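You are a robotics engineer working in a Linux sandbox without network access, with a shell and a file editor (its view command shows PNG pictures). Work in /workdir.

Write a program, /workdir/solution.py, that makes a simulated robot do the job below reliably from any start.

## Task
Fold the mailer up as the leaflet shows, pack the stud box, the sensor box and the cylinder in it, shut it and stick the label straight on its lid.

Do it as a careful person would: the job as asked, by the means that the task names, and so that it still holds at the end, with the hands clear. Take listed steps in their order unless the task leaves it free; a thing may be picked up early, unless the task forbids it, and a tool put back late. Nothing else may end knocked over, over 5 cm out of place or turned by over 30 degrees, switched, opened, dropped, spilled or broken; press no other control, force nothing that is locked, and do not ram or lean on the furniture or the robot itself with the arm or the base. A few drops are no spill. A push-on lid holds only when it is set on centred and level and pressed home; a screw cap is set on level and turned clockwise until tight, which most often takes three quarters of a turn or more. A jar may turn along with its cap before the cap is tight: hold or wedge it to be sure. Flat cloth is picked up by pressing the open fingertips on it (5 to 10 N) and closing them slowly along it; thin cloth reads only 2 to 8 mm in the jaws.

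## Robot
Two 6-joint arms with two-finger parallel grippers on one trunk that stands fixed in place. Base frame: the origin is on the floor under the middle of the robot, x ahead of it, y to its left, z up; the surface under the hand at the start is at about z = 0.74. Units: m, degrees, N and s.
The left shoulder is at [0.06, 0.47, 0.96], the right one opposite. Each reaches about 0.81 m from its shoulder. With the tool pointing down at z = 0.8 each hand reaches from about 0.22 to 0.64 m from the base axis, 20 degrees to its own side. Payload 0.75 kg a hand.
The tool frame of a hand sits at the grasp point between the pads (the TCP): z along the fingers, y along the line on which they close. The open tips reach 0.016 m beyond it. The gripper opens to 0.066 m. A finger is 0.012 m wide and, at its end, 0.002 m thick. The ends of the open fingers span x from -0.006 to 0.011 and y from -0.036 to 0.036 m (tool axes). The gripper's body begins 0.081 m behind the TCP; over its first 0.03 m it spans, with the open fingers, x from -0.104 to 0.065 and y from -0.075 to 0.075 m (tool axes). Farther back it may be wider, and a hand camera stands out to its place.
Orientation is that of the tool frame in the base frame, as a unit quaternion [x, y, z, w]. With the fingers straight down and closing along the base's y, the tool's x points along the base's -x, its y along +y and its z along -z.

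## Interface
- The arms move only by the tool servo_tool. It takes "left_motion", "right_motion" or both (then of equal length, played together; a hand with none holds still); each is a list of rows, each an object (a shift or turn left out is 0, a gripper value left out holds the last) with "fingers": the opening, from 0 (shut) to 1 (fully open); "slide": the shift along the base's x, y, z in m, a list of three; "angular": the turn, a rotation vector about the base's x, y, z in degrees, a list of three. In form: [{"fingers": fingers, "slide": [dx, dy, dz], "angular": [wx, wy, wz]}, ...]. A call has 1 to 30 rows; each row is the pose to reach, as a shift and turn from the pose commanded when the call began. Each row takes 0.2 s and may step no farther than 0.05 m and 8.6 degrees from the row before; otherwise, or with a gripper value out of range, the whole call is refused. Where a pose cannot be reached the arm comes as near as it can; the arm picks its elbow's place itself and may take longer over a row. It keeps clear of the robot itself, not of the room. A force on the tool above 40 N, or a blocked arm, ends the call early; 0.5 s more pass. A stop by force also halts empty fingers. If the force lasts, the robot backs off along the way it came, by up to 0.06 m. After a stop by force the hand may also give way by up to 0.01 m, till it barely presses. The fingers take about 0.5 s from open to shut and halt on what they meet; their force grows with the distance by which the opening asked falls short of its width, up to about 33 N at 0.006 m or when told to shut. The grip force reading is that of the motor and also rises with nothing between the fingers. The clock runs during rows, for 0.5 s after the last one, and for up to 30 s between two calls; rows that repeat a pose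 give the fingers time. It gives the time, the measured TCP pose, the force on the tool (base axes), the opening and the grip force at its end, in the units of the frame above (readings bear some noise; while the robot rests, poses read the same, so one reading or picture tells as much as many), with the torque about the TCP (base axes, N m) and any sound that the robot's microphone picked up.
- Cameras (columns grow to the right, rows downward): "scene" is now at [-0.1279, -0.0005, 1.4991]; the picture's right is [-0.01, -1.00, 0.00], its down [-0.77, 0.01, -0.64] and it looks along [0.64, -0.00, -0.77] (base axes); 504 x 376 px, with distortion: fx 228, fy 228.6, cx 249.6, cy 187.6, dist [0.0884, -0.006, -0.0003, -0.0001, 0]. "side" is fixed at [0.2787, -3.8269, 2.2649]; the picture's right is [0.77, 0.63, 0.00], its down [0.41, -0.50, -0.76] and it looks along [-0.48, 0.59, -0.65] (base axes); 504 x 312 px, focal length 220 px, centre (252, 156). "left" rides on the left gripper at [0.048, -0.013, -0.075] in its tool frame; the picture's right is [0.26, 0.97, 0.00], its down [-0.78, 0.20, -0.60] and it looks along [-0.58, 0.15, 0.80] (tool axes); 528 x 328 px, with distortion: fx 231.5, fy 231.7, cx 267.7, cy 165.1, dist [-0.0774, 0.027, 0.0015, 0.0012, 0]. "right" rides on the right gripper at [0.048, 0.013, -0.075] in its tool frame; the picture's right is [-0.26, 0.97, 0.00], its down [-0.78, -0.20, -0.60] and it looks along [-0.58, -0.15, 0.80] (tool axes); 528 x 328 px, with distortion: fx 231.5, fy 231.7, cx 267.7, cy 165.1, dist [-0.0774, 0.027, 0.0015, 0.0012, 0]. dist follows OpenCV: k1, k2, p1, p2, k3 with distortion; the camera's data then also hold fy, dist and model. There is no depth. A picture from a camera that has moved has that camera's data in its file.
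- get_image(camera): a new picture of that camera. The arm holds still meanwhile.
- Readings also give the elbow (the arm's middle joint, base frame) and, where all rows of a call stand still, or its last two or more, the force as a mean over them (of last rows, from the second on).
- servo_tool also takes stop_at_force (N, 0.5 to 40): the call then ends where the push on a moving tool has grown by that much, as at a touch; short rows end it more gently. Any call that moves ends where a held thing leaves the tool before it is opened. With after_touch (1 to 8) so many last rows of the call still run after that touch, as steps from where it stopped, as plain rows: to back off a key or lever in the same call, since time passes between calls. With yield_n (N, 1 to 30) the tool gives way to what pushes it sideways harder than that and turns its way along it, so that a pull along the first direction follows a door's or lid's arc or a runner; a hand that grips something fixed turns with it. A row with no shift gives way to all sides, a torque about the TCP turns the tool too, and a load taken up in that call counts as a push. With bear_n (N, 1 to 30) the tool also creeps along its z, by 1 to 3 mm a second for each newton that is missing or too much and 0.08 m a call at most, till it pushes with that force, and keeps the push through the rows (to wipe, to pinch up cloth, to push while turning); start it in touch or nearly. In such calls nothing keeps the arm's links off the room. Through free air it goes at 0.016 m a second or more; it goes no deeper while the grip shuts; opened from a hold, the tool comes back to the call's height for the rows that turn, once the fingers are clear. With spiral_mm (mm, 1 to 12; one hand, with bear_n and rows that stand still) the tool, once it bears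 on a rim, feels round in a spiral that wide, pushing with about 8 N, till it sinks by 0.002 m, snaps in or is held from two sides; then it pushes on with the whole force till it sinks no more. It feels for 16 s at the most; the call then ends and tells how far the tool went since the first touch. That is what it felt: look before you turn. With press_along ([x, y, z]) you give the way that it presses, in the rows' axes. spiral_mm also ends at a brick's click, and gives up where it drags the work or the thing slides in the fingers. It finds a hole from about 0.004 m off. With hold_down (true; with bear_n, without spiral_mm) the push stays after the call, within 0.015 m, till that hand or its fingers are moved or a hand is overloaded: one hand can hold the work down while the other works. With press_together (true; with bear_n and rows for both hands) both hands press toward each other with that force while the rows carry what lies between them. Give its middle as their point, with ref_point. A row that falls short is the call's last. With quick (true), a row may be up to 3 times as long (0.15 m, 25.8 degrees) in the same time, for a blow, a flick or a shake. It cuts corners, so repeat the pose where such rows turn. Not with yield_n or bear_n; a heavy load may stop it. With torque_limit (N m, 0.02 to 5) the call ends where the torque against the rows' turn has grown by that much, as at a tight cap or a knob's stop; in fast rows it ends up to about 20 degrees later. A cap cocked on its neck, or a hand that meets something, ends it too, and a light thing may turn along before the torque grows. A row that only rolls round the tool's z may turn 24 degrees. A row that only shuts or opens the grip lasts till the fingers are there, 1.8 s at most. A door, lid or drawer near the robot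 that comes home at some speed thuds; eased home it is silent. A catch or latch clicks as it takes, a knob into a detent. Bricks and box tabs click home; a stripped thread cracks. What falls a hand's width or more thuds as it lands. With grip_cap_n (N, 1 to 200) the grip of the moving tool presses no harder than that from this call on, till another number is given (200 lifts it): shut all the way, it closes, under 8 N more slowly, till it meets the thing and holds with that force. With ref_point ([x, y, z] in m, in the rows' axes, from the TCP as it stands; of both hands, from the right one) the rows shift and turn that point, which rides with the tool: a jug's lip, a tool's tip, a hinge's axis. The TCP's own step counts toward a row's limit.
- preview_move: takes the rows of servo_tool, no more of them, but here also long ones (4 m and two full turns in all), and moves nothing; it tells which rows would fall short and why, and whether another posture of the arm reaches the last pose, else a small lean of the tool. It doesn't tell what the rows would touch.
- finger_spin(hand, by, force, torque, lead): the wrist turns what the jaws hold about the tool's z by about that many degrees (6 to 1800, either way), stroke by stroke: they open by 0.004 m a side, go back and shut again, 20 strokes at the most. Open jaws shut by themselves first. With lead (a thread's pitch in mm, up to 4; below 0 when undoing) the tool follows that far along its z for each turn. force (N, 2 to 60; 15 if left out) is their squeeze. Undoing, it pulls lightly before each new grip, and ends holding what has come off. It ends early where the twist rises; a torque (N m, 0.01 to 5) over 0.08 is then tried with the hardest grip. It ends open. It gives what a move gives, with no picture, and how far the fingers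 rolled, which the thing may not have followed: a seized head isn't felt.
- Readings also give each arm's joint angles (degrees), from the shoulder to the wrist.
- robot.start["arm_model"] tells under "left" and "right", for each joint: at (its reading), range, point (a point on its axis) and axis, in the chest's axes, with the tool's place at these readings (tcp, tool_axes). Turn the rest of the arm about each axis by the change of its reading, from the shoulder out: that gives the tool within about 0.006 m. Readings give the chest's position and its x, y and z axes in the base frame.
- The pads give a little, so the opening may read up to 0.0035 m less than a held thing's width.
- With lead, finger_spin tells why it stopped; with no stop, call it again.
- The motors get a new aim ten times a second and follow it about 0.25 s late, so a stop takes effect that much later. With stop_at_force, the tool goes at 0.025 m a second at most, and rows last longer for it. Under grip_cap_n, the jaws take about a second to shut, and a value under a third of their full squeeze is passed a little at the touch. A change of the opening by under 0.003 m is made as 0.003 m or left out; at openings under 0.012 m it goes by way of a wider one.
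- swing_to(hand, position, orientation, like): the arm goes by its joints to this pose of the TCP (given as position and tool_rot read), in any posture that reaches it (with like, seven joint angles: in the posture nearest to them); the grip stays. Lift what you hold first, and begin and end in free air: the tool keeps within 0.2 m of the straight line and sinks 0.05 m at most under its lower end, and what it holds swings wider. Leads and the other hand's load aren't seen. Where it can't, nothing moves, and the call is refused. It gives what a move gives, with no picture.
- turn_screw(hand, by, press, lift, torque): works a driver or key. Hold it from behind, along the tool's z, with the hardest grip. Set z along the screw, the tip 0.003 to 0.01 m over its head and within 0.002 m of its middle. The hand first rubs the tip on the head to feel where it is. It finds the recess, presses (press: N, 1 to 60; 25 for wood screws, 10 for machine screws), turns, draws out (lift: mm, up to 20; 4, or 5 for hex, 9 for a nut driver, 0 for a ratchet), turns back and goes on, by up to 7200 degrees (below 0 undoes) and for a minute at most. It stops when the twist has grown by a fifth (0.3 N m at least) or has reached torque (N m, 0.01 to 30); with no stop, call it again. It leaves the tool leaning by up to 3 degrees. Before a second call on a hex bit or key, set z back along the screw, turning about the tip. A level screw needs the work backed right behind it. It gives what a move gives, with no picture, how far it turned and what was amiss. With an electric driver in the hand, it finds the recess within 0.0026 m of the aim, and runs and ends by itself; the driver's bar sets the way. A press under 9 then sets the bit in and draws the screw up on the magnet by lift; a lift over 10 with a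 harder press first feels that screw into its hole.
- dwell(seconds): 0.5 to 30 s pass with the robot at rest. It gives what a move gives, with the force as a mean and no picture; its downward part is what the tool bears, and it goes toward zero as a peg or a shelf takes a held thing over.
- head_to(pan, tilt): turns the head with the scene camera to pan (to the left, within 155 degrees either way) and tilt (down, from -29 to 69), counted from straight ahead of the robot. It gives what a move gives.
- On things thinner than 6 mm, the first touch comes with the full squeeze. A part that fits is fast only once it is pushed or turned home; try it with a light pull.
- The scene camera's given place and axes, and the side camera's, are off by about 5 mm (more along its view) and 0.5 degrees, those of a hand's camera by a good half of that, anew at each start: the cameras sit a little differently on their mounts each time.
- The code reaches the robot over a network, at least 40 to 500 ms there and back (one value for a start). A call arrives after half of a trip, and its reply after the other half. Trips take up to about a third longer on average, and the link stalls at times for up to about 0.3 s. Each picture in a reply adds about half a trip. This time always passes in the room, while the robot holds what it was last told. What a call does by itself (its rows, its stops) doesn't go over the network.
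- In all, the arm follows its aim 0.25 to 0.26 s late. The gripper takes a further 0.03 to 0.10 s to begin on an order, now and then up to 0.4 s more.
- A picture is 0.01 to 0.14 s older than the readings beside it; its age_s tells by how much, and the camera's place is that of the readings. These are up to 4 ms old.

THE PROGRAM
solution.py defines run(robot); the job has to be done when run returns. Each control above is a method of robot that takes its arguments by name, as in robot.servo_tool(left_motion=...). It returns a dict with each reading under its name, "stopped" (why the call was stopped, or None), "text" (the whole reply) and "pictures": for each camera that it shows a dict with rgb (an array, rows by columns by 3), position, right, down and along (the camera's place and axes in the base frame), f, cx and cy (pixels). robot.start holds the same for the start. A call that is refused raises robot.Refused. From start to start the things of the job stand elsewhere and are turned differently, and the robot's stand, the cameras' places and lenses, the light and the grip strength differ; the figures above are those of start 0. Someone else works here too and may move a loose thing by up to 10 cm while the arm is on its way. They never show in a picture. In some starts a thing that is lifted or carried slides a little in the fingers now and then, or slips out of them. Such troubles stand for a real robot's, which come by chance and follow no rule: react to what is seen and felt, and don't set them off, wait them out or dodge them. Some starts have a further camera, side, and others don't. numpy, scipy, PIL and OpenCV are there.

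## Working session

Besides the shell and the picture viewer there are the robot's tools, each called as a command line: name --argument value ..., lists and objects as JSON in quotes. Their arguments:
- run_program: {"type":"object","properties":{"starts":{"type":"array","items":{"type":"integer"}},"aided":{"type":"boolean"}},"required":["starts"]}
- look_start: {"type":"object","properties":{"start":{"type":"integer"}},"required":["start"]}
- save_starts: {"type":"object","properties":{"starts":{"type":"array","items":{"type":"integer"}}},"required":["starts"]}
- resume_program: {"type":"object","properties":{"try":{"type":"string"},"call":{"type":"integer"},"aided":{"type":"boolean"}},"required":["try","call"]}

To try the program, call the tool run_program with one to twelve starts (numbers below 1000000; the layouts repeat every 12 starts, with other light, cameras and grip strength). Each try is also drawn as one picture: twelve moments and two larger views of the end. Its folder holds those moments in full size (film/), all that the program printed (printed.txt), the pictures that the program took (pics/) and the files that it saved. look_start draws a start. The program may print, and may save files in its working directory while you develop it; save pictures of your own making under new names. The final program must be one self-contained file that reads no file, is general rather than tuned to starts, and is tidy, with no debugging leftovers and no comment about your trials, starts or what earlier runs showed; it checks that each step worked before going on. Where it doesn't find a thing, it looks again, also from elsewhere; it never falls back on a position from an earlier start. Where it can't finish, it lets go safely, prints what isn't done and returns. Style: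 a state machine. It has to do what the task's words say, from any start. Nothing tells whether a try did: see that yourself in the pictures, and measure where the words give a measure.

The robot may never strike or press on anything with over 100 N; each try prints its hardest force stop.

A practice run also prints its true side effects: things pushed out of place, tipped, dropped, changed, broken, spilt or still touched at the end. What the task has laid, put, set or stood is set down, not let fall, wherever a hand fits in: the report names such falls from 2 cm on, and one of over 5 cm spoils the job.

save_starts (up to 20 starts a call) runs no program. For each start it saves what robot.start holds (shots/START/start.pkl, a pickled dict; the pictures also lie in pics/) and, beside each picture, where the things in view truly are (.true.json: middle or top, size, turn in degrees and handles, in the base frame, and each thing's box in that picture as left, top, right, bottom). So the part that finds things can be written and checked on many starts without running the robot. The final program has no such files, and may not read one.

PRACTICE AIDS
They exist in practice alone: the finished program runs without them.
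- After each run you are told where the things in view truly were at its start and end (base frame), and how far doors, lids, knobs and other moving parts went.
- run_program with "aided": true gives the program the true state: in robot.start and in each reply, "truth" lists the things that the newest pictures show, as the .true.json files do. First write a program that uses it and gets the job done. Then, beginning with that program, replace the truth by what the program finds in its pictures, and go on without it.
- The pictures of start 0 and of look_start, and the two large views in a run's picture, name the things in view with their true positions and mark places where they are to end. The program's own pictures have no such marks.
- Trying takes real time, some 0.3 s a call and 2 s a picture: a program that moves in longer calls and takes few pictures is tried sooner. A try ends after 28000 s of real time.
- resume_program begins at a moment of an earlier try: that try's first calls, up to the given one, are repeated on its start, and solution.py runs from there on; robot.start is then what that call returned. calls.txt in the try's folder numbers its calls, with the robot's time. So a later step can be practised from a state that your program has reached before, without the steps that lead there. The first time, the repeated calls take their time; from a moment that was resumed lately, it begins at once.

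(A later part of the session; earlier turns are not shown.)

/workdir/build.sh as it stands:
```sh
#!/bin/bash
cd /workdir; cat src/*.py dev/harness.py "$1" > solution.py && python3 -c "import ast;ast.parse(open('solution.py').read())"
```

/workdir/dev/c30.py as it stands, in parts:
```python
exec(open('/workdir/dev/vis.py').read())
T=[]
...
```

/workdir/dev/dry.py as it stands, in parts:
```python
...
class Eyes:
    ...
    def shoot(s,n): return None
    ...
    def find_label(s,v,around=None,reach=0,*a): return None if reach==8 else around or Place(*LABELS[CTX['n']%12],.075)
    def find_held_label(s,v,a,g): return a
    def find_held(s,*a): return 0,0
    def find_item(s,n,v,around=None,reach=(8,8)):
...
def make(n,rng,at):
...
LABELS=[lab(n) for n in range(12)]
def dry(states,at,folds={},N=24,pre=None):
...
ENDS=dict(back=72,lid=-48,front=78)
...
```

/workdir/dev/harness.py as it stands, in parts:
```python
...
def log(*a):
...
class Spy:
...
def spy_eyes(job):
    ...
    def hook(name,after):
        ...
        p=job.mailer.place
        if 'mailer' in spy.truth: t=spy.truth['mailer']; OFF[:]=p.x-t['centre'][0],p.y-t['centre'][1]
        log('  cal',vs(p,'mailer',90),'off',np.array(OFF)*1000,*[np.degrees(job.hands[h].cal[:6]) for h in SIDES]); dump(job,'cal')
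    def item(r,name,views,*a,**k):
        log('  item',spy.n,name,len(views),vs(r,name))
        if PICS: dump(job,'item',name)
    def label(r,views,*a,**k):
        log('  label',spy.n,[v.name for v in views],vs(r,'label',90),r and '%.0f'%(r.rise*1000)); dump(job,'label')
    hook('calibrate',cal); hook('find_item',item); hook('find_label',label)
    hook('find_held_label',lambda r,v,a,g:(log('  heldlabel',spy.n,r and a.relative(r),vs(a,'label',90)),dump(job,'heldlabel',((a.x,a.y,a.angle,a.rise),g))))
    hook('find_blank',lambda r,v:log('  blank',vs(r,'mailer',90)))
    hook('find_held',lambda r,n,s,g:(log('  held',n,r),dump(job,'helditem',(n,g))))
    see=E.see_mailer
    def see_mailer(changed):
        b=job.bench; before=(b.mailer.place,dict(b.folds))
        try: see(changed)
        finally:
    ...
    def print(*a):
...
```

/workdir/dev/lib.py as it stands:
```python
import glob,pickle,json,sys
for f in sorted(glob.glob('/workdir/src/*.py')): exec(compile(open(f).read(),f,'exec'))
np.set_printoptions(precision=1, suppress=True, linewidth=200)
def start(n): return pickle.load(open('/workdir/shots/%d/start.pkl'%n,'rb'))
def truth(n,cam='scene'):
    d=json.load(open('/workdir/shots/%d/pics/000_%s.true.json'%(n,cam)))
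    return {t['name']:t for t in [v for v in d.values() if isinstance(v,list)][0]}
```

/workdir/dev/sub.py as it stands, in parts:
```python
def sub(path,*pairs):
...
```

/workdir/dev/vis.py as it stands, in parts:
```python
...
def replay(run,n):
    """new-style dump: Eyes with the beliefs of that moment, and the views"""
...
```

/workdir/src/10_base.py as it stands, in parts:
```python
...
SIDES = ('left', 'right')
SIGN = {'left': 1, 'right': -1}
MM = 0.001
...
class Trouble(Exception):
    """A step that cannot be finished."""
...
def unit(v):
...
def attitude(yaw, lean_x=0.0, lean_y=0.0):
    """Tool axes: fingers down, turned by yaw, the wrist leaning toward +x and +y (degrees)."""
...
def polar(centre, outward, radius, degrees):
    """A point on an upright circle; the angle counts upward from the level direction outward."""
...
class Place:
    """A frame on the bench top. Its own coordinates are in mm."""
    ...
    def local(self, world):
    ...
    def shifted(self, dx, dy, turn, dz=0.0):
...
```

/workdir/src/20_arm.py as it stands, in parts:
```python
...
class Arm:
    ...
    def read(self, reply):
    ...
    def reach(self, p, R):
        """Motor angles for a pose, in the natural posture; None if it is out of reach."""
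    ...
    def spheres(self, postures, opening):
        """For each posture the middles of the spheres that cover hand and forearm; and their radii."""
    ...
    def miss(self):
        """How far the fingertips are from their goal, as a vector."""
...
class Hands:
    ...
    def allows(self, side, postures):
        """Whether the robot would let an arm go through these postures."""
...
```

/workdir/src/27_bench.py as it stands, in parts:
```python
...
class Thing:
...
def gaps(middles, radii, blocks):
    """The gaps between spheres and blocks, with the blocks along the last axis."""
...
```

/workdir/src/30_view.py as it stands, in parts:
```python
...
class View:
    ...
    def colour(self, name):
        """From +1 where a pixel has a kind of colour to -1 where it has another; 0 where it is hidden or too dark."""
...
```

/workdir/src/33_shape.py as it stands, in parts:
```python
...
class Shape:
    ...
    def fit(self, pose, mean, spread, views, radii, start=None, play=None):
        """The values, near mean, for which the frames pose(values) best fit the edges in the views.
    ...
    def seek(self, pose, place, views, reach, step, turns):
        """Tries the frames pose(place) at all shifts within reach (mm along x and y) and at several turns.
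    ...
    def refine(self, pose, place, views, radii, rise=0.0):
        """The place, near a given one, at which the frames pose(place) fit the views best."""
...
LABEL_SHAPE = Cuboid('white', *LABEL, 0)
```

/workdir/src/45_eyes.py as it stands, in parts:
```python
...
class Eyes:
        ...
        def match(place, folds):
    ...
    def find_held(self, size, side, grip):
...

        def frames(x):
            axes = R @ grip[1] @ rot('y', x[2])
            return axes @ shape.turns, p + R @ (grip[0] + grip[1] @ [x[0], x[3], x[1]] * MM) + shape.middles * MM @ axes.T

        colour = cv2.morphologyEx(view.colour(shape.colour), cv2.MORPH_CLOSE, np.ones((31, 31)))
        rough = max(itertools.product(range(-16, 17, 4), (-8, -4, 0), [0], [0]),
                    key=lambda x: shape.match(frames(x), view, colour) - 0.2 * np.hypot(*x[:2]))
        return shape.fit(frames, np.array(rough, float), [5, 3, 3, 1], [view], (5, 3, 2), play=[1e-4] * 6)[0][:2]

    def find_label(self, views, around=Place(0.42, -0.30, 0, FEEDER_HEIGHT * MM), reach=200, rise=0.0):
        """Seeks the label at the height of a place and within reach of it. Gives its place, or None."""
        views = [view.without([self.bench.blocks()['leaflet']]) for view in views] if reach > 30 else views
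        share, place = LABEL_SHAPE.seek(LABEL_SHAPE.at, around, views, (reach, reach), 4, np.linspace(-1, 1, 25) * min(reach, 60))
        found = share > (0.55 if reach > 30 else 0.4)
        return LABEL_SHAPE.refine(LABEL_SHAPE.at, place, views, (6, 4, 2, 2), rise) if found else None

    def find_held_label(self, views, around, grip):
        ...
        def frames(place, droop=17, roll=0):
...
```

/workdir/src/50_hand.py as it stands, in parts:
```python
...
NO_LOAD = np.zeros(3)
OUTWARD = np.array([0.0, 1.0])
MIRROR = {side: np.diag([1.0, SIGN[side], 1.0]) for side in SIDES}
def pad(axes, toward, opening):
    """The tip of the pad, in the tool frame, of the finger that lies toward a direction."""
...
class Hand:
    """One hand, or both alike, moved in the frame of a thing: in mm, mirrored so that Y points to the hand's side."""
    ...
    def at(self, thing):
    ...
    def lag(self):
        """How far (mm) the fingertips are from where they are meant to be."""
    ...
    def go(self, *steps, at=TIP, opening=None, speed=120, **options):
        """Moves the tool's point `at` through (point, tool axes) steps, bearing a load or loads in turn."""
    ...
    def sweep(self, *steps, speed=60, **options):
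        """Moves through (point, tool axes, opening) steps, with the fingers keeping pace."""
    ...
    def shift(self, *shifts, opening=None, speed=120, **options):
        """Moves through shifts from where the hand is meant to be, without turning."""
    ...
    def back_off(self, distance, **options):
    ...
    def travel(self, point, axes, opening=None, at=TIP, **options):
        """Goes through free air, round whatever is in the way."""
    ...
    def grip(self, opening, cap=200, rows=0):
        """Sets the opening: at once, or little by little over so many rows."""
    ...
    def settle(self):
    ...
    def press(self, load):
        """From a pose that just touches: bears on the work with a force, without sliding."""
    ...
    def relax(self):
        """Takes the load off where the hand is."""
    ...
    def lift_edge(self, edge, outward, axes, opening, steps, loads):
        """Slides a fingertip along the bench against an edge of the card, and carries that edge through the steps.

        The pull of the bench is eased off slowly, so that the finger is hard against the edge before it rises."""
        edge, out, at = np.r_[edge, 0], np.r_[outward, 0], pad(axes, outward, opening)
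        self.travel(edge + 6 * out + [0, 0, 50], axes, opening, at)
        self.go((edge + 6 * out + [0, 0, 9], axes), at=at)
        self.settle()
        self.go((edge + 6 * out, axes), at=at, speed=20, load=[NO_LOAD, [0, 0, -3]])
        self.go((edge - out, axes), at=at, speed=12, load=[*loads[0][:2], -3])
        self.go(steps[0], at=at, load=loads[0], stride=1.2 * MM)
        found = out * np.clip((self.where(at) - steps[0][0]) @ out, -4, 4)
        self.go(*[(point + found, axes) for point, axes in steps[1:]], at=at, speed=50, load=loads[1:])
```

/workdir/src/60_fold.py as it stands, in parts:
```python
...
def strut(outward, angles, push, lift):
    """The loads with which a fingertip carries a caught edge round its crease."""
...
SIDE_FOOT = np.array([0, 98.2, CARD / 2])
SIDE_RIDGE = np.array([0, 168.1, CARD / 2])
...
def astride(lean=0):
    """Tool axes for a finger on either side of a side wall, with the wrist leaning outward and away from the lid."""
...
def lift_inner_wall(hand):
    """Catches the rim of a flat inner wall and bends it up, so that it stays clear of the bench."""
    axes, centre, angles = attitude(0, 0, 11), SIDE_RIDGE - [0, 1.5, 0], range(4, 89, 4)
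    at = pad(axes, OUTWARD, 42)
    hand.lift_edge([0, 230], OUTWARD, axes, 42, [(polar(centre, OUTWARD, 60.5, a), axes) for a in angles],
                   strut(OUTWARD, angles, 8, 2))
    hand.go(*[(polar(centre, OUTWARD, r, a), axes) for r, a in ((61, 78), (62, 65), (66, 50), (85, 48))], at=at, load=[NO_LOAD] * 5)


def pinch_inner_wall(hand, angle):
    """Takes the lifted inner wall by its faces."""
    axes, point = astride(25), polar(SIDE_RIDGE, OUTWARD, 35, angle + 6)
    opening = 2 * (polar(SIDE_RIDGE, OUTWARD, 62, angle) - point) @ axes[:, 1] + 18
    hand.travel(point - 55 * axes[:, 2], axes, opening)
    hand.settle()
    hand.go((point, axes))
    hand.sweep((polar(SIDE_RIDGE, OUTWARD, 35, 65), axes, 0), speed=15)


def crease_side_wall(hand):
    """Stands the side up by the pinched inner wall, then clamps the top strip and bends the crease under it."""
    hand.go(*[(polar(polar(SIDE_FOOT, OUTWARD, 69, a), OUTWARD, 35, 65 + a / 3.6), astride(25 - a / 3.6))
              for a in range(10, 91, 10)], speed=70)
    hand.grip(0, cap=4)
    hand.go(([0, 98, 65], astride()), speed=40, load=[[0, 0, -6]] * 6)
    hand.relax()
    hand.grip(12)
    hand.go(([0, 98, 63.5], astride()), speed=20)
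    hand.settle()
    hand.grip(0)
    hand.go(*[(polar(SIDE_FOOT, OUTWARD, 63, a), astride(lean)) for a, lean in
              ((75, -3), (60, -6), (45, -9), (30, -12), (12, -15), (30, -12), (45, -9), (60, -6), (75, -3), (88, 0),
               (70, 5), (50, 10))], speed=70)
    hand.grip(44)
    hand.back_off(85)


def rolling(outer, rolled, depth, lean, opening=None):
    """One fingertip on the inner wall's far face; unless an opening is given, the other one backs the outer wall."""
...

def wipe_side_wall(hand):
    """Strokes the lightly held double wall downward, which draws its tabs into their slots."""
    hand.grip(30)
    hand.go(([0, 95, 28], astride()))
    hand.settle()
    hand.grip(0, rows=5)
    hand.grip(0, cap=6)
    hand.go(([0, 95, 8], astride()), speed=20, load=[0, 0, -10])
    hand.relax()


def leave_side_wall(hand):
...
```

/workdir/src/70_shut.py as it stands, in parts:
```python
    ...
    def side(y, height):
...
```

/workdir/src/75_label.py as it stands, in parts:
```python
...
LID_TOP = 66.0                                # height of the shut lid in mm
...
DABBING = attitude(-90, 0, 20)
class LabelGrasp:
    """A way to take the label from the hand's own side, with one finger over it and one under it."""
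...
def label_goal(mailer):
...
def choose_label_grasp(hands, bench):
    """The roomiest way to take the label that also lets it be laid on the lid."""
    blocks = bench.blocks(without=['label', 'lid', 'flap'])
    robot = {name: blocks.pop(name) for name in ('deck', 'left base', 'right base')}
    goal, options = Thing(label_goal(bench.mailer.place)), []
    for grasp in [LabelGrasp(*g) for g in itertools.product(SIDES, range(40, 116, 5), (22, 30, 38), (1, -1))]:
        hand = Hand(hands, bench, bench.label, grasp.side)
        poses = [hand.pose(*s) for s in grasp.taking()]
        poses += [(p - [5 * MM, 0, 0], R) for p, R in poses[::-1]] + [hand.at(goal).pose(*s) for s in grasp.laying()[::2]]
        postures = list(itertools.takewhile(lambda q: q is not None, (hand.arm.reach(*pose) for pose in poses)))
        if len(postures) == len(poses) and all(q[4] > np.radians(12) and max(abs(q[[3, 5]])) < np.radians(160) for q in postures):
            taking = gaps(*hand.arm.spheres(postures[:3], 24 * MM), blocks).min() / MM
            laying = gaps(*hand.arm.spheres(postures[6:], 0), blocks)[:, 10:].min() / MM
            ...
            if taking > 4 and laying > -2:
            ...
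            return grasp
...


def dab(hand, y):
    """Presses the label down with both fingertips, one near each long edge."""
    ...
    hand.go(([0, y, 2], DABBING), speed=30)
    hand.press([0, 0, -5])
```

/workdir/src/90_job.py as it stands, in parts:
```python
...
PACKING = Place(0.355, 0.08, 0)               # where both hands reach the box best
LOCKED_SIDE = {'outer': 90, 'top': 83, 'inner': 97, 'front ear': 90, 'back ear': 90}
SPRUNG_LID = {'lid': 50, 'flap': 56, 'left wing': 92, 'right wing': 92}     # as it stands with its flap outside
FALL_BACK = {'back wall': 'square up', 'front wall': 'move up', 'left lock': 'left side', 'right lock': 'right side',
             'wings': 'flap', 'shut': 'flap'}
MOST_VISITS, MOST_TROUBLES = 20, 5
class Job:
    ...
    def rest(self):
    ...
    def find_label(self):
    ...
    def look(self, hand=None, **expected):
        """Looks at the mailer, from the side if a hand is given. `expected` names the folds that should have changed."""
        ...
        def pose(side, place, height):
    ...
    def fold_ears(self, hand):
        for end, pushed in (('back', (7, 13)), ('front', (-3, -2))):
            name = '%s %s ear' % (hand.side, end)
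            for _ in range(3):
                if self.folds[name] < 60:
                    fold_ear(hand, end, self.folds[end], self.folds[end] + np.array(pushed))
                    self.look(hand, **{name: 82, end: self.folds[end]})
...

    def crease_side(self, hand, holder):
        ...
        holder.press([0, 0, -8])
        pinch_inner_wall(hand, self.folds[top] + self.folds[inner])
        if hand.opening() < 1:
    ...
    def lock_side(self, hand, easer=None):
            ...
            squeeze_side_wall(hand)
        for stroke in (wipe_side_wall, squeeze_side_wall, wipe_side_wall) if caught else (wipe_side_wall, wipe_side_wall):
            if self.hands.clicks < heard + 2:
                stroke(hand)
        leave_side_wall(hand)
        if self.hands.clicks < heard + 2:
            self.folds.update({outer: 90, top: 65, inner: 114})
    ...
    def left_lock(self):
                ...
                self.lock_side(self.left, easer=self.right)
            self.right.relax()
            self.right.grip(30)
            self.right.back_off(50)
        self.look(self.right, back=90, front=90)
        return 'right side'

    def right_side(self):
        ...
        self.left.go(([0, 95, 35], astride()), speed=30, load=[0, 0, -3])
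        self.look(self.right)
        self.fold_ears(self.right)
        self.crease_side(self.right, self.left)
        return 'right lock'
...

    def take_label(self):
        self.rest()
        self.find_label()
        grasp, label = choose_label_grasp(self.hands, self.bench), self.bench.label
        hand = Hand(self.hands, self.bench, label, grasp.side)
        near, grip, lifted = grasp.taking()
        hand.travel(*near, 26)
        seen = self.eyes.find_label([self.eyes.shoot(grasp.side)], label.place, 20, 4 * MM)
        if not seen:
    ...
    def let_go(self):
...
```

```bash
cd /workdir; cat > dev/c31.py <<'E'
__name__='x'; exec(open('/workdir/dev/dry.py').read())
BOX={**ENDS,'back':90,'front':90,'lid':90,'flap':90,**{s+' '+p:90 for s in SIDES for p in('outer','top','inner','front ear','back ear','wing')}}
def options(hands,bench):
    blocks = bench.blocks(without=['label', 'lid', 'flap'])
    robot = {name: blocks.pop(name) for name in ('deck', 'left base', 'right base')}
    goal, options = Thing(label_goal(bench.mailer.place)), []
    for grasp in [LabelGrasp(*g) for g in itertools.product(SIDES, range(40, 116, 5), (22, 30, 38), (1, -1))]:
        hand = Hand(hands, bench, bench.label, grasp.side)
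        poses = [hand.pose(*s) for s in grasp.taking()]
        poses += [(p - [5 * MM, 0, 0], R) for p, R in poses[::-1]] + [hand.at(goal).pose(*s) for s in grasp.laying()[::2]]
        postures = list(itertools.takewhile(lambda q: q is not None, (hand.arm.reach(*pose) for pose in poses)))
        if len(postures) == len(poses) and all(q[4] > np.radians(12) and max(abs(q[[3, 5]])) < np.radians(160) for q in postures):
            taking = gaps(*hand.arm.spheres(postures[:3], 24 * MM), blocks).min() / MM
            laying = gaps(*hand.arm.spheres(postures[6:], 0), blocks)[:, 10:].min() / MM
            aside = gaps(*hand.arm.spheres(postures[6:], 0), robot).min() / MM
            if taking > 4 and laying > -2 and hands.allows(grasp.side,postures[:6]):
                options.append((min(taking, 9) + min(laying, 4) + min(aside + 6, 0) - abs(grasp.heading - 75) / 20 - grasp.pitch / 3
                                - 3 * (grasp.side == 'left') + grasp.flip / 2, grasp.side[0],grasp.heading,grasp.pitch,grasp.flip,taking,laying,aside))
    return sorted(options,reverse=True)
import time
for n in range(12):
    for x in (.34,.38):
        job=make(n,np.random.default_rng(n),lambda j:Place(0,0,0)); job.folds.update(BOX); job.mailer.place=Place(x,.088,-3)
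        t=time.time(); o=options(job.hands,job.bench)
        print(n,'(%.2f,%.2f,%.0f)'%LABELS[n],x,len(o),' | '.join('%.0f %s h%d p%d f%d T%.0f L%.0f A%.0f'%r for r in o[:3]))
print(time.time()-t)
E
python3 dev/c31.py
```

```text
0 (0.44,-0.25,-35) 0.34 33 5 r h80 p22 f-1 T10 L23 A-6 | 5 r h80 p22 f1 T8 L23 A51 | 4 r h85 p22 f-1 T9 L23 A5
0 (0.44,-0.25,-35) 0.38 36 6 r h75 p22 f1 T9 L22 A68 | 5 r h80 p22 f-1 T10 L22 A34 | 5 r h80 p22 f1 T8 L22 A80
1 (0.41,-0.29,-15) 0.34 22 5 r h80 p22 f1 T8 L23 A51 | 4 r h85 p22 f-1 T9 L23 A5 | 3 r h85 p22 f1 T6 L23 A66
1 (0.41,-0.29,-15) 0.38 21 5 r h80 p22 f-1 T10 L22 A34 | 5 r h80 p22 f1 T8 L22 A80 | 4 r h85 p22 f-1 T9 L22 A45
2 (0.45,-0.29,-9) 0.34 37 5 r h80 p22 f1 T8 L23 A51 | 5 r h80 p22 f-1 T11 L23 A-6 | 5 r h85 p22 f-1 T9 L23 A5
2 (0.45,-0.29,-9) 0.38 40 6 r h75 p22 f1 T10 L22 A68 | 5 r h80 p22 f1 T8 L22 A81 | 5 r h75 p22 f-1 T13 L22 A24
3 (0.48,-0.27,-18) 0.34 30 5 r h80 p22 f1 T9 L23 A51 | 5 r h80 p22 f-1 T11 L23 A-6 | 5 r h85 p22 f-1 T9 L23 A5
3 (0.48,-0.27,-18) 0.38 24 5 r h80 p22 f1 T9 L22 A81 | 5 r h80 p22 f-1 T11 L22 A34 | 5 r h85 p22 f-1 T9 L22 A45
4 (0.26,-0.26,-13) 0.34 13 3 l h80 p22 f1 T9 L5 A73 | 2 l h75 p22 f1 T10 L3 A57 | 2 l h70 p22 f1 T12 L3 A44
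4 (0.26,-0.26,-13) 0.38 13 3 l h80 p22 f1 T9 L5 A108 | 2 l h75 p22 f1 T10 L3 A93 | 2 l h70 p22 f1 T12 L3 A78
5 (0.39,-0.26,2) 0.34 41 5 r h80 p22 f1 T8 L23 A51 | 5 r h80 p22 f-1 T10 L23 A-6 | 4 r h85 p22 f-1 T9 L23 A5
5 (0.39,-0.26,2) 0.38 46 6 r h75 p22 f1 T10 L22 A68 | 5 r h75 p22 f-1 T12 L23 A24 | 5 r h80 p22 f-1 T10 L22 A34
6 (0.53,-0.30,37) 0.34 19 2 r h80 p30 f-1 T11 L23 A-6 | -1 r h80 p38 f-1 T12 L23 A-6 | -3 r h85 p30 f-1 T4 L23 A5
6 (0.53,-0.30,37) 0.38 15 2 r h80 p30 f-1 T11 L22 A34 | -0 r h80 p38 f-1 T12 L22 A34 | -0 r h50 p30 f1 T15 L22 A-9
7 (0.33,-0.28,8) 0.34 38 5 r h80 p22 f-1 T10 L23 A-6 | 5 r h80 p22 f1 T8 L23 A51 | 4 r h85 p22 f-1 T9 L23 A5
7 (0.33,-0.28,8) 0.38 40 6 r h75 p22 f1 T9 L22 A68 | 5 r h80 p22 f-1 T10 L22 A34 | 5 r h80 p22 f1 T8 L22 A80
8 (0.49,-0.30,16) 0.34 33 3 r h80 p30 f1 T9 L23 A51 | 2 r h80 p30 f-1 T12 L23 A-6 | 2 r h85 p30 f-1 T10 L23 A5
8 (0.49,-0.30,16) 0.38 33 4 r h75 p30 f1 T11 L22 A68 | 3 r h80 p30 f1 T9 L22 A81 | 2 r h75 p30 f-1 T14 L22 A24
9 (0.31,-0.33,2) 0.34 8 4 r h80 p22 f1 T7 L23 A51 | 2 r h85 p22 f1 T6 L23 A66 | 2 r h80 p30 f1 T8 L23 A51
9 (0.31,-0.33,2) 0.38 11 6 r h75 p22 f1 T9 L22 A68 | 4 r h80 p22 f1 T7 L22 A80 | 4 r h75 p30 f1 T10 L22 A68
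10 (0.41,-0.27,-36) 0.34 23 2 r h80 p30 f1 T8 L23 A51 | 2 r h80 p30 f-1 T10 L23 A-6 | 2 r h90 p22 f-1 T6 L23 A17
10 (0.41,-0.27,-36) 0.38 22 2 r h80 p30 f-1 T10 L22 A34 | 2 r h80 p30 f1 T8 L22 A80 | 2 r h90 p22 f-1 T6 L22 A57
11 (0.28,-0.28,8) 0.34 10 4 r h80 p22 f1 T7 L20 A51 | 2 r h85 p22 f1 T5 L17 A66 | 2 r h80 p30 f1 T8 L20 A51
11 (0.28,-0.28,8) 0.38 13 6 r h75 p22 f1 T9 L21 A68 | 4 r h80 p22 f1 T7 L17 A80 | 4 r h75 p30 f1 T9 L21 A68
7.382777214050293
```

```bash
cd /workdir; rm -rf old/src_ctx15; cp -r src old/src_ctx15; cat dev/sub.py; cat > /tmp/ed.py <<'E'
exec(open('/workdir/dev/sub.py').read())
sub('src/50_hand.py','''        The pull of the bench is eased off slowly, so that the finger is hard against the edge before it rises."""''',
'''        The pull of the bench is eased off slowly, so that the finger is hard against the edge before it rises.
        Gives the shift by which the edge lay from where it was expected."""''',
'''for point, axes in steps[1:]], at=at, speed=50, load=loads[1:])
''','''for point, axes in steps[1:]], at=at, speed=50, load=loads[1:])
        return found
''')
sub('src/60_fold.py','''    """Catches the rim of a flat inner wall and bends it up, so that it stays clear of the bench."""
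    axes, centre, angles = attitude(0, 0, 11), SIDE_RIDGE - [0, 1.5, 0], range(4, 89, 4)
    at = pad(axes, OUTWARD, 42)
    hand.lift_edge([0, 230], OUTWARD, axes, 42, [(polar(centre, OUTWARD, 60.5, a), axes) for a in angles],
                   strut(OUTWARD, angles, 8, 2))
    hand.go(*[(polar(centre, OUTWARD, r, a), axes) for r, a in ((61, 78), (62, 65), (66, 50), (85, 48))], at=at, load=[NO_LOAD] * 5)


def pinch_inner_wall(hand, angle):
    """Takes the lifted inner wall by its faces."""
    axes, point = astride(25), polar(SIDE_RIDGE, OUTWARD, 35, angle + 6)
    opening = 2 * (polar(SIDE_RIDGE, OUTWARD, 62, angle) - point) @ axes[:, 1] + 18
    hand.travel(point - 55 * axes[:, 2], axes, opening)
    hand.settle()
    hand.go((point, axes))
    hand.sweep((polar(SIDE_RIDGE, OUTWARD, 35, 65), axes, 0), speed=15)


def crease_side_wall(hand):
    """Stands the side up by the pinched inner wall, then clamps the top strip and bends the crease under it."""
    hand.go(*[(polar(polar(SIDE_FOOT, OUTWARD, 69, a), OUTWARD, 35, 65 + a / 3.6), astride(25 - a / 3.6))
              for a in range(10, 91, 10)], speed=70)
    hand.grip(0, cap=4)
''','''    """Catches the rim of a flat inner wall and bends it up, so that it stays clear of the bench.

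    The crease is bent no farther than it has to be: a soft one would later take the bend that is meant for the top strip."""
    axes, centre, angles, more = attitude(0, 0, 11), SIDE_RIDGE - [0, 1.5, 0], range(4, 69, 4), range(72, 89, 4)
    at = pad(axes, OUTWARD, 42)
    found = hand.lift_edge([0, 230], OUTWARD, axes, 42, [(polar(centre, OUTWARD, 60.5, a), axes) for a in angles],
                           strut(OUTWARD, angles, 8, 2))
    if hand.arm.miss()[2] < -2.5 * MM:        # the rim has slipped past the fingertip, so the wall lags
        hand.go(*[(polar(centre + found, OUTWARD, 60.5, a), axes) for a in more], at=at, speed=50, load=strut(OUTWARD, more, 8, 2))
    hand.go(*[(polar(centre, OUTWARD, r, a), axes) for r, a in ((62, 65), (66, 50), (85, 48))], at=at, load=[NO_LOAD] * 5)


def holding_inner_wall(outer):
    """Where the inner wall is held while the outer wall stands at an angle."""
    return polar(polar(SIDE_FOOT, OUTWARD, 69.5, outer), OUTWARD, 35, 65 + outer / 3.6), astride(25 - outer / 3.6)


def pinch_inner_wall(hand, outer, rolled):
    """Takes the lifted inner wall by its faces."""
    ridge, (held, axes) = polar(SIDE_FOOT, OUTWARD, 69.5, outer), holding_inner_wall(outer)
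    point = polar(ridge, OUTWARD, 35, outer + rolled + 6)
    opening = max(2 * abs((polar(ridge, OUTWARD, 62, outer + rolled) - point) @ axes[:, 1]) + 18, 44)
    hand.travel(point - 55 * axes[:, 2], axes, opening)
    hand.settle()
    hand.go((point, axes))
    hand.sweep((held, axes, 0), speed=15)
    hand.grip(0)


def crease_side_wall(hand):
    """Stands the side up by the pinched inner wall, then clamps the top strip and bends the crease under it."""
    hand.go(*map(holding_inner_wall, range(10, 91, 10)), speed=70)
    if hand.lag() > 20:
        hand.go(*map(holding_inner_wall, (60, 30, 0)), speed=70)
        raise Trouble('the %s side is caught on an ear' % hand.side)
    hand.grip(0, cap=4)
''','''def wipe_side_wall(hand):
    """Strokes the lightly held double wall downward, which draws its tabs into their slots."""
    hand.grip(30)
    hand.go(([0, 95, 28], astride()))
    hand.settle()
    hand.grip(0, rows=5)
    hand.grip(0, cap=6)
    hand.go(([0, 95, 8], astride()), speed=20, load=[0, 0, -10])
    hand.relax()
''','''def nip_side_wall(hand):
    """Lets the double wall go and nips it again higher up, which is often enough to send its tabs home."""
    hand.grip(30)
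    hand.go(([0, 95, 28], astride()))
    hand.settle()
    hand.grip(0, rows=5)


def wipe_side_wall(hand, squeeze=6):
    """Strokes the nipped double wall downward, bearing on its inner face, which draws the tabs into their slots."""
    hand.grip(0, cap=squeeze)
    hand.go(([0, 97.5, 8], astride()), speed=20, load=[[0, 2, -squeeze], [0, 3, -1.7 * squeeze]])
    hand.relax()
''')
sub('src/90_job.py','''        for end, pushed in (('back', (7, 13)), ('front', (-3, -2))):
            name = '%s %s ear' % (hand.side, end)
            for _ in range(3):
                if self.folds[name] < 60:
''','''        if self.folds[hand.side + ' outer'] > 12:
            return
        for end, pushed in (('back', (7, 13)), ('front', (-3, -2))):
            name = '%s %s ear' % (hand.side, end)
            for enough in (72, 66, 60):
                if self.folds[name] < enough:
''','''pinch_inner_wall(hand, self.folds[top] + self.folds[inner])''','''pinch_inner_wall(hand, self.folds[outer], self.folds[top] + self.folds[inner])''',
'''        for stroke in (wipe_side_wall, squeeze_side_wall, wipe_side_wall) if caught else (wipe_side_wall, wipe_side_wall):
            if self.hands.clicks < heard + 2:
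                stroke(hand)
        leave_side_wall(hand)
''','''        firm_wipe = functools.partial(wipe_side_wall, squeeze=9)
        for stroke in (nip_side_wall, wipe_side_wall, nip_side_wall, firm_wipe, squeeze_side_wall, nip_side_wall, firm_wipe):
            if self.hands.clicks < heard + 2:
                stroke(hand)
        if easer and self.hands.clicks >= heard + 2:
            easer.grip(30)
        leave_side_wall(hand)
''','''            self.right.relax()
            self.right.grip(30)
            self.right.back_off(50)
''','''            self.right.grip(30)
            self.right.relax()
            self.right.back_off(50)
''','''        self.look(self.right)
        self.fold_ears(self.right)
''','''        self.look(self.right, right_front_ear=80, right_back_ear=80)
        self.fold_ears(self.right)
''','''FALL_BACK = {'back wall': 'square up', 'front wall': 'move up', 'left lock': 'left side', 'right lock': 'right side',
             'wings': 'flap', 'shut': 'flap'}''','''FALL_BACK = {'back wall': 'square up', 'front wall': 'move up', 'left lock': 'left side', 'right lock': 'right side',
             'wings': 'flap', 'shut': 'flap', 'lay label': 'move box'}''',
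'''LOCKED_SIDE =''','''LABELLING = Place(0.385, 0.08, 0)             # where there is most room round the shut box
LOCKED_SIDE =''',
'''    def take_label(self):
        self.rest()
        self.find_label()
        grasp, label = choose_label_grasp(self.hands, self.bench), self.bench.label
        hand = Hand(self.hands, self.bench, label, grasp.side)
''','''    def move_box(self):
        """Slides the shut box to where the label can be laid on it."""
        hand, way = self.left, LABELLING.origin - self.mailer.place.origin
        if np.linalg.norm(way) > 15 * MM:
            if self.grasp:
                holder, hand = (self.left, self.right)[::SIGN[self.grasp.side]]
                holder.shift([0, 0, 50], [0, 150, 50])
            slide_box(hand.at(Thing(Place(self.mailer.place.x, self.mailer.place.y, 0, LID_TOP * MM))), way / MM)
            self.mailer.place = self.mailer.place.shifted(*way[:2], 0)
            self.look(hand, lid=90)
        return 'lay label' if self.grasp else 'take label'

    def take_label(self):
        self.rest()
        self.find_label()
        grasp, label = choose_label_grasp(self.hands, self.bench), self.bench.label
        if not grasp:
            return 'move box'
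        hand = Hand(self.hands, self.bench, label, grasp.side)
''','''self.eyes.find_label([self.eyes.shoot(grasp.side)], label.place, 20, 4 * MM)''','''self.eyes.find_label_close(self.eyes.shoot(grasp.side), label.place)''')
sub('src/75_label.py','''"""The roomiest way to take the label that also lets it be laid on the lid."""''','''"""The roomiest way to take the label that also lets it be laid on the lid, or None."""''',
'''            aside = gaps(*hand.arm.spheres(postures[6:], 0), robot).min() / MM
            if taking > 4 and laying > -2:
                options.append((min(taking, 9) + min(laying, 4) + min(aside + 6, 0) - abs(grasp.heading - 75) / 20 - grasp.pitch / 3
                                - 3 * (grasp.side == 'left') + grasp.flip / 2, grasp, postures[:6]))
    for _, grasp, postures in sorted(options, key=lambda option: -option[0]):
        if hands.allows(grasp.side, postures):
            return grasp
    raise Trouble('there is no way to take the label')
''','''            if taking > 4 and laying > -2 and gaps(*hand.arm.spheres(postures[6:], 0), robot).min() > 6 * MM:
                options.append((min(taking, 9) + min(laying, 4) - abs(grasp.heading - 75) / 20 - grasp.pitch / 3
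                                - 3 * (grasp.side == 'left') + grasp.flip / 2, grasp, postures[:6]))
    options.sort(key=lambda option: -option[0])
    return next((grasp for _, grasp, postures in options if hands.allows(grasp.side, postures)), None)
''','''    hand.press([0, 0, -5])
''','''    hand.press([0, 0, -5])


def slide_box(hand, way):
    """Draws the shut box along the bench, with both fingertips on its lid."""
    way = MIRROR[hand.side] @ way
    hand.travel([0, 20, 50], DABBING, 50)
    dab(hand, 0)
    hand.shift(way, speed=40, load=[3.5 * unit(way) + [0, 0, -7]] * 6)
    hand.let_go([0, 0, 50])
''')
sub('src/45_eyes.py',''', reach=200, rise=0.0):''',''', reach=200):''','''(6, 4, 2, 2), rise) if found else None
''','''(6, 4, 2, 2)) if found else None

    def find_label_close(self, view, around):
        """Finds the label from a hand that is beside it, where its height is as much in doubt as its place."""
        starts = [LABEL_SHAPE.seek(LABEL_SHAPE.at, around.shifted(0, 0, 0, rise * MM), [view], (16, 16), 2, np.arange(-12, 13, 4))
                  for rise in range(-12, 13, 4)]
        places = [LABEL_SHAPE.refine(LABEL_SHAPE.at, place, [view], (6, 4, 2, 2), 6 * MM) for share, place in starts if share > 0.4]
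        return max(places, key=lambda place: LABEL_SHAPE.match(LABEL_SHAPE.at(place), view, view.colour('white')), default=None)
''')
sub('dev/harness.py',"hook('find_label',label)","hook('find_label',label); hook('find_label_close',lambda r,v,a:label(r,[v]))")
sub('dev/dry.py',"    def find_held_label(s,v,a,g): return a","    def find_held_label(s,v,a,g): return a\n    def find_label_close(s,v,a): return a")
E
python3 /tmp/ed.py
cat > dev/c32.py <<'E'
exec(open('/workdir/dev/vis.py').read())
import re,time
for f in sorted(glob.glob('/workdir/runs/09[38]_start*/log.txt')):
    run=f.split('/')[-2]; L=open(f).read().split('\n')
    for l in L:
        m=re.match(r"  label (\d+) \['(left|right)'\] \(",l)
        if not m: continue
        d,E,V=replay(run,int(m[1])); 
        if not d['label']: continue
        P=Place(*d['label']); t0=time.time(); r=E.find_label_close(V[-1],P)
        print(run,m[1],m[2][0],'old',l.split('] ')[1].split(' true')[0],l.split()[-1],'new',r,r and round(r.rise*1000),'vs scene',r and P.local(r.origin).round(0),'%.1fs'%(time.time()-t0))
E
python3 dev/c32.py
```

```text
def sub(path,*pairs):
    s=open('/workdir/'+path).read()
    for a,b in zip(pairs[::2],pairs[1::2]):
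        assert s.count(a)==1,(path,s.count(a),a)
        s=s.replace(a,b)
    open('/workdir/'+path,'w').write(s)
093_start133 615 r old (0.3997, -0.2941, -14.9) 75 new (0.4009, -0.2937, -15.0) 75 vs scene [-1. -2. -0.] 0.3s
093_start133 637 r old (0.4000, -0.2954, -13.2) 75 new (0.3988, -0.2974, -14.1) 77 vs scene [-3. -4.  2.] 0.3s
093_start133 659 r old (0.4005, -0.2951, -13.6) 75 new (0.4015, -0.2950, -13.8) 74 vs scene [-1. -1. -1.] 0.4s
093_start133 680 r old (0.4001, -0.2961, -14.3) 75 new (0.4005, -0.2960, -14.1) 75 vs scene [-2. -2. -0.] 0.5s
093_start133 701 r old (0.3987, -0.2961, -10.9) 75 new (0.4000, -0.2950, -11.2) 74 vs scene [-1. -1. -1.] 0.3s
093_start134 597 r old (0.4417, -0.2894, -9.6) 72 new (0.4444, -0.2882, -9.7) 70 vs scene [-4.  2. -5.] 0.4s
093_start135 564 r old (0.4746, -0.2750, -17.7) 75 new (0.4743, -0.2753, -17.7) 75 vs scene [-7. -5. -0.] 0.5s
093_start135 586 r old (0.4740, -0.2760, -17.7) 75 new (0.4733, -0.2766, -18.0) 76 vs scene [-7. -7.  1.] 0.4s
093_start135 608 r old (0.4746, -0.2737, -17.6) 74 new (0.4735, -0.2750, -17.8) 76 vs scene [-8. -5.  1.] 0.4s
093_start136 600 l old (0.2742, -0.2800, -12.5) 74 new (0.2672, -0.2600, -13.1) 83 vs scene [6. 4. 8.] 0.3s
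093_start136 626 l old (0.2731, -0.2800, -12.3) 74 new (0.2662, -0.2569, -12.3) 85 vs scene [ 4.  8. 10.] 0.3s
093_start136 652 l old (0.2682, -0.2672, -12.4) 79 new (0.2664, -0.2588, -13.0) 84 vs scene [5. 6. 9.] 0.3s
093_start137 592 r old (0.3943, -0.2603, 2.1) 77 new (0.3954, -0.2585, 2.6) 76 vs scene [1. 0. 1.] 0.4s
093_start138 667 r old (0.5287, -0.3026, 36.4) 74 new (0.5298, -0.3042, 36.7) 74 vs scene [-5. -2. -1.] 0.2s
093_start138 690 r old (0.5288, -0.3030, 36.1) 74 new (0.5298, -0.3039, 36.1) 74 vs scene [-5. -2. -1.] 0.4s
093_start139 628 r old (0.3244, -0.2888, 6.2) 77 new (0.3227, -0.2924, 6.4) 79 vs scene [-4. -6.  4.] 0.5s
093_start139 652 r old (0.3244, -0.2892, 6.6) 77 new (0.3228, -0.2927, 6.4) 79 vs scene [-4. -7.  4.] 0.3s
093_start139 675 r old (0.3245, -0.2884, 6.7) 76 new (0.3246, -0.2883, 6.9) 75 vs scene [-2. -2.  0.] 0.4s
093_start139 697 r old (0.3244, -0.2894, 6.0) 77 new (0.3233, -0.2920, 6.5) 79 vs scene [-3. -6.  4.] 0.7s
093_start142 698 r old (0.4131, -0.2660, -35.5) 76 new None None vs scene None 0.2s
093_start142 720 r old (0.4127, -0.2662, -34.9) 75 new None None vs scene None 0.3s
093_start143 609 r old (0.2770, -0.2775, 8.0) 75 new (0.2778, -0.2768, 7.8) 75 vs scene [-4.  2. -0.] 0.6s
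093_start143 631 r old (0.2765, -0.2781, 7.7) 76 new (0.2757, -0.2819, 7.7) 78 vs scene [-7. -2.  3.] 0.3s
093_start143 652 r old (0.2768, -0.2767, 8.9) 75 new (0.2767, -0.2785, 8.2) 76 vs scene [-6.  1.  1.] 0.4s
093_start143 674 r old (0.2769, -0.2772, 7.9) 75 new (0.2775, -0.2765, 8.0) 75 vs scene [-4.  3. -0.] 0.6s
098_start145 598 r old (0.3990, -0.2951, -15.4) 76 new (0.3995, -0.2943, -14.8) 75 vs scene [-6. -1. -0.] 0.5s
098_start146 598 r old (0.4427, -0.2918, -9.5) 74 new (0.4438, -0.2889, -8.7) 72 vs scene [-7. -0. -3.] 0.7s
098_start147 577 r old (0.4751, -0.2755, -17.5) 74 new (0.4759, -0.2756, -17.7) 74 vs scene [-5. -5. -1.] 0.4s
098_start148 600 l old (0.2747, -0.2786, -12.9) 74 new (0.2673, -0.2580, -12.6) 84 vs scene [5. 4. 9.] 0.3s
098_start148 624 l old (0.2741, -0.2774, -12.6) 74 new (0.2674, -0.2576, -12.7) 84 vs scene [4. 5. 9.] 0.3s
098_start148 647 l old (0.2711, -0.2725, -12.0) 78 new (0.2673, -0.2589, -12.5) 84 vs scene [4. 4. 9.] 0.3s
098_start150 543 r old (0.5292, -0.3032, 36.2) 74 new (0.5305, -0.3045, 36.3) 74 vs scene [-4. -1. -1.] 0.8s
098_start151 598 r old (0.3246, -0.2898, 6.2) 77 new (0.3245, -0.2900, 6.3) 77 vs scene [-3. -5.  2.] 0.3s
098_start152 565 r old (0.4906, -0.3001, 16.0) 76 new (0.4899, -0.3026, 16.0) 79 vs scene [-4. -4.  4.] 0.7s
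098_start153 552 r old (0.3029, -0.3241, 2.0) 75 new (0.3025, -0.3256, 1.7) 76 vs scene [-5. -2.  1.] 0.3s
098_start154 575 r old (0.4124, -0.2664, -35.9) 76 new (0.4114, -0.2669, -35.5) 77 vs scene [-4. -3.  2.] 0.5s
098_start155 657 r old (0.2763, -0.2782, 7.7) 76 new (0.2766, -0.2772, 7.8) 75 vs scene [-6.  1. -0.] 0.4s
```

```bash
cd /workdir; cat > /tmp/ed.py <<'E'
exec(open('/workdir/dev/sub.py').read())
sub('src/45_eyes.py','''        starts = [LABEL_SHAPE.seek(LABEL_SHAPE.at, around.shifted(0, 0, 0, rise * MM), [view], (16, 16), 2, np.arange(-12, 13, 4))
                  for rise in range(-12, 13, 4)]
        places = [LABEL_SHAPE.refine(LABEL_SHAPE.at, place, [view], (6, 4, 2, 2), 6 * MM) for share, place in starts if share > 0.4]
        return max(places, key=lambda place: LABEL_SHAPE.match(LABEL_SHAPE.at(place), view, view.colour('white')), default=None)
''','''        def frames(x):
            return LABEL_SHAPE.at(around.shifted(*x))

        fits = []
        for rise in np.arange(-12, 13, 4) * MM:
            share, place = LABEL_SHAPE.seek(LABEL_SHAPE.at, around.shifted(0, 0, 0, rise), [view], (21, 21), 3, np.arange(-12, 13, 3))
            if share > 0.35:
                start = [place.x - around.x, place.y - around.y, place.angle - around.angle, rise]
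                fits.append(LABEL_SHAPE.fit(frames, np.zeros(4), [0.01, 0.01, 5, 0.005], [view], (6, 4, 2, 2, 2), start)[0])
        return around.shifted(*max(fits, key=lambda x: LABEL_SHAPE.match(frames(x), view, view.colour('white')))) if fits else None
''')
E
python3 /tmp/ed.py; python3 dev/c32.py | cut -c5-
```

```text
start133 615 r old (0.3997, -0.2941, -14.9) 75 new (0.3998, -0.2949, -15.1) 76 vs scene [-2. -3.  1.] 0.4s
start133 637 r old (0.4000, -0.2954, -13.2) 75 new (0.4001, -0.2961, -14.0) 75 vs scene [-2. -2.  0.] 0.4s
start133 659 r old (0.4005, -0.2951, -13.6) 75 new (0.4005, -0.2959, -13.9) 75 vs scene [-2. -2.  0.] 0.3s
start133 680 r old (0.4001, -0.2961, -14.3) 75 new (0.3997, -0.2968, -14.2) 76 vs scene [-2. -3.  1.] 0.4s
start133 701 r old (0.3987, -0.2961, -10.9) 75 new (0.3990, -0.2962, -11.4) 75 vs scene [-2. -2.  0.] 0.4s
start134 597 r old (0.4417, -0.2894, -9.6) 72 new (0.4431, -0.2889, -9.4) 72 vs scene [-5.  1. -3.] 0.3s
start135 564 r old (0.4746, -0.2750, -17.7) 75 new (0.4748, -0.2749, -17.8) 75 vs scene [-6. -5. -0.] 0.5s
start135 586 r old (0.4740, -0.2760, -17.7) 75 new (0.4748, -0.2754, -17.9) 75 vs scene [-6. -5. -0.] 0.4s
start135 608 r old (0.4746, -0.2737, -17.6) 74 new (0.4748, -0.2738, -17.7) 75 vs scene [-7. -3. -0.] 0.3s
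start136 600 l old (0.2742, -0.2800, -12.5) 74 new (0.2666, -0.2587, -13.2) 83 vs scene [5. 6. 8.] 0.4s
start136 626 l old (0.2731, -0.2800, -12.3) 74 new (0.2662, -0.2586, -12.9) 83 vs scene [5. 6. 8.] 0.3s
start136 652 l old (0.2682, -0.2672, -12.4) 79 new (0.2659, -0.2584, -13.1) 83 vs scene [4. 7. 8.] 0.4s
start137 592 r old (0.3943, -0.2603, 2.1) 77 new (0.3942, -0.2605, 2.7) 77 vs scene [-0. -2.  2.] 0.4s
start138 667 r old (0.5287, -0.3026, 36.4) 74 new (0.5290, -0.3026, 36.1) 74 vs scene [-5. -0. -1.] 0.4s
start138 690 r old (0.5288, -0.3030, 36.1) 74 new (0.5290, -0.3028, 36.0) 74 vs scene [-5. -1. -1.] 0.4s
start139 628 r old (0.3244, -0.2888, 6.2) 77 new (0.3240, -0.2893, 6.4) 77 vs scene [-2. -4.  2.] 0.5s
start139 652 r old (0.3244, -0.2892, 6.6) 77 new (0.3240, -0.2897, 6.6) 77 vs scene [-2. -4.  2.] 0.3s
start139 675 r old (0.3245, -0.2884, 6.7) 76 new (0.3240, -0.2896, 6.8) 76 vs scene [-2. -4.  1.] 0.4s
start139 697 r old (0.3244, -0.2894, 6.0) 77 new (0.3243, -0.2894, 6.6) 76 vs scene [-2. -3.  1.] 0.4s
start142 698 r old (0.4131, -0.2660, -35.5) 76 new (0.4128, -0.2665, -35.4) 76 vs scene [-2. -3.  1.] 0.4s
start142 720 r old (0.4127, -0.2662, -34.9) 75 new (0.4130, -0.2666, -35.2) 75 vs scene [-2. -3. -0.] 0.4s
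start143 609 r old (0.2770, -0.2775, 8.0) 75 new (0.2775, -0.2782, 7.8) 76 vs scene [-5.  1.  1.] 0.7s
start143 631 r old (0.2765, -0.2781, 7.7) 76 new (0.2770, -0.2789, 7.7) 76 vs scene [-5.  0.  1.] 0.3s
start143 652 r old (0.2768, -0.2767, 8.9) 75 new (0.2774, -0.2772, 8.3) 75 vs scene [-5.  2.  0.] 0.4s
start143 674 r old (0.2769, -0.2772, 7.9) 75 new (0.2771, -0.2781, 8.1) 76 vs scene [-5.  2.  1.] 0.4s
start145 598 r old (0.3990, -0.2951, -15.4) 76 new (0.3988, -0.2954, -14.8) 76 vs scene [-6. -2.  1.] 0.3s
start146 598 r old (0.4427, -0.2918, -9.5) 74 new (0.4431, -0.2911, -8.9) 74 vs scene [-7. -3. -1.] 0.5s
start147 577 r old (0.4751, -0.2755, -17.5) 74 new (0.4764, -0.2752, -17.7) 74 vs scene [-5. -4. -1.] 0.4s
start148 600 l old (0.2747, -0.2786, -12.9) 74 new (0.2675, -0.2599, -13.2) 82 vs scene [5. 2. 7.] 0.3s
start148 624 l old (0.2741, -0.2774, -12.6) 74 new (0.2677, -0.2601, -13.1) 82 vs scene [5. 3. 7.] 0.7s
start148 647 l old (0.2711, -0.2725, -12.0) 78 new (0.2676, -0.2610, -13.1) 82 vs scene [5. 3. 7.] 0.3s
start150 543 r old (0.5292, -0.3032, 36.2) 74 new (0.5292, -0.3028, 35.9) 73 vs scene [-4.  1. -2.] 0.5s
start151 598 r old (0.3246, -0.2898, 6.2) 77 new (0.3244, -0.2902, 6.3) 77 vs scene [-3. -5.  2.] 0.4s
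start152 565 r old (0.4906, -0.3001, 16.0) 76 new (0.4905, -0.3006, 16.0) 77 vs scene [-3. -2.  2.] 0.4s
start153 552 r old (0.3029, -0.3241, 2.0) 75 new (0.3033, -0.3243, 1.7) 75 vs scene [-4. -1. -0.] 0.4s
start154 575 r old (0.4124, -0.2664, -35.9) 76 new (0.4129, -0.2664, -35.5) 76 vs scene [-3. -2.  1.] 0.4s
start155 657 r old (0.2763, -0.2782, 7.7) 76 new (0.2765, -0.2781, 7.8) 76 vs scene [-7. -0.  1.] 0.4s
```

```bash
cd /workdir; python3 dev/dry.py all 0 4 6 7; cat dev/a1.py; ./build.sh dev/a1.py
```

```text
0 26 t=869
4 25 t=855
6 25 t=852
7 25 t=848
   step.take_label right right base n=3 min -10
   step.lay_label right deck n=1 min -1
def run(robot):
    drive(*make(robot))
```

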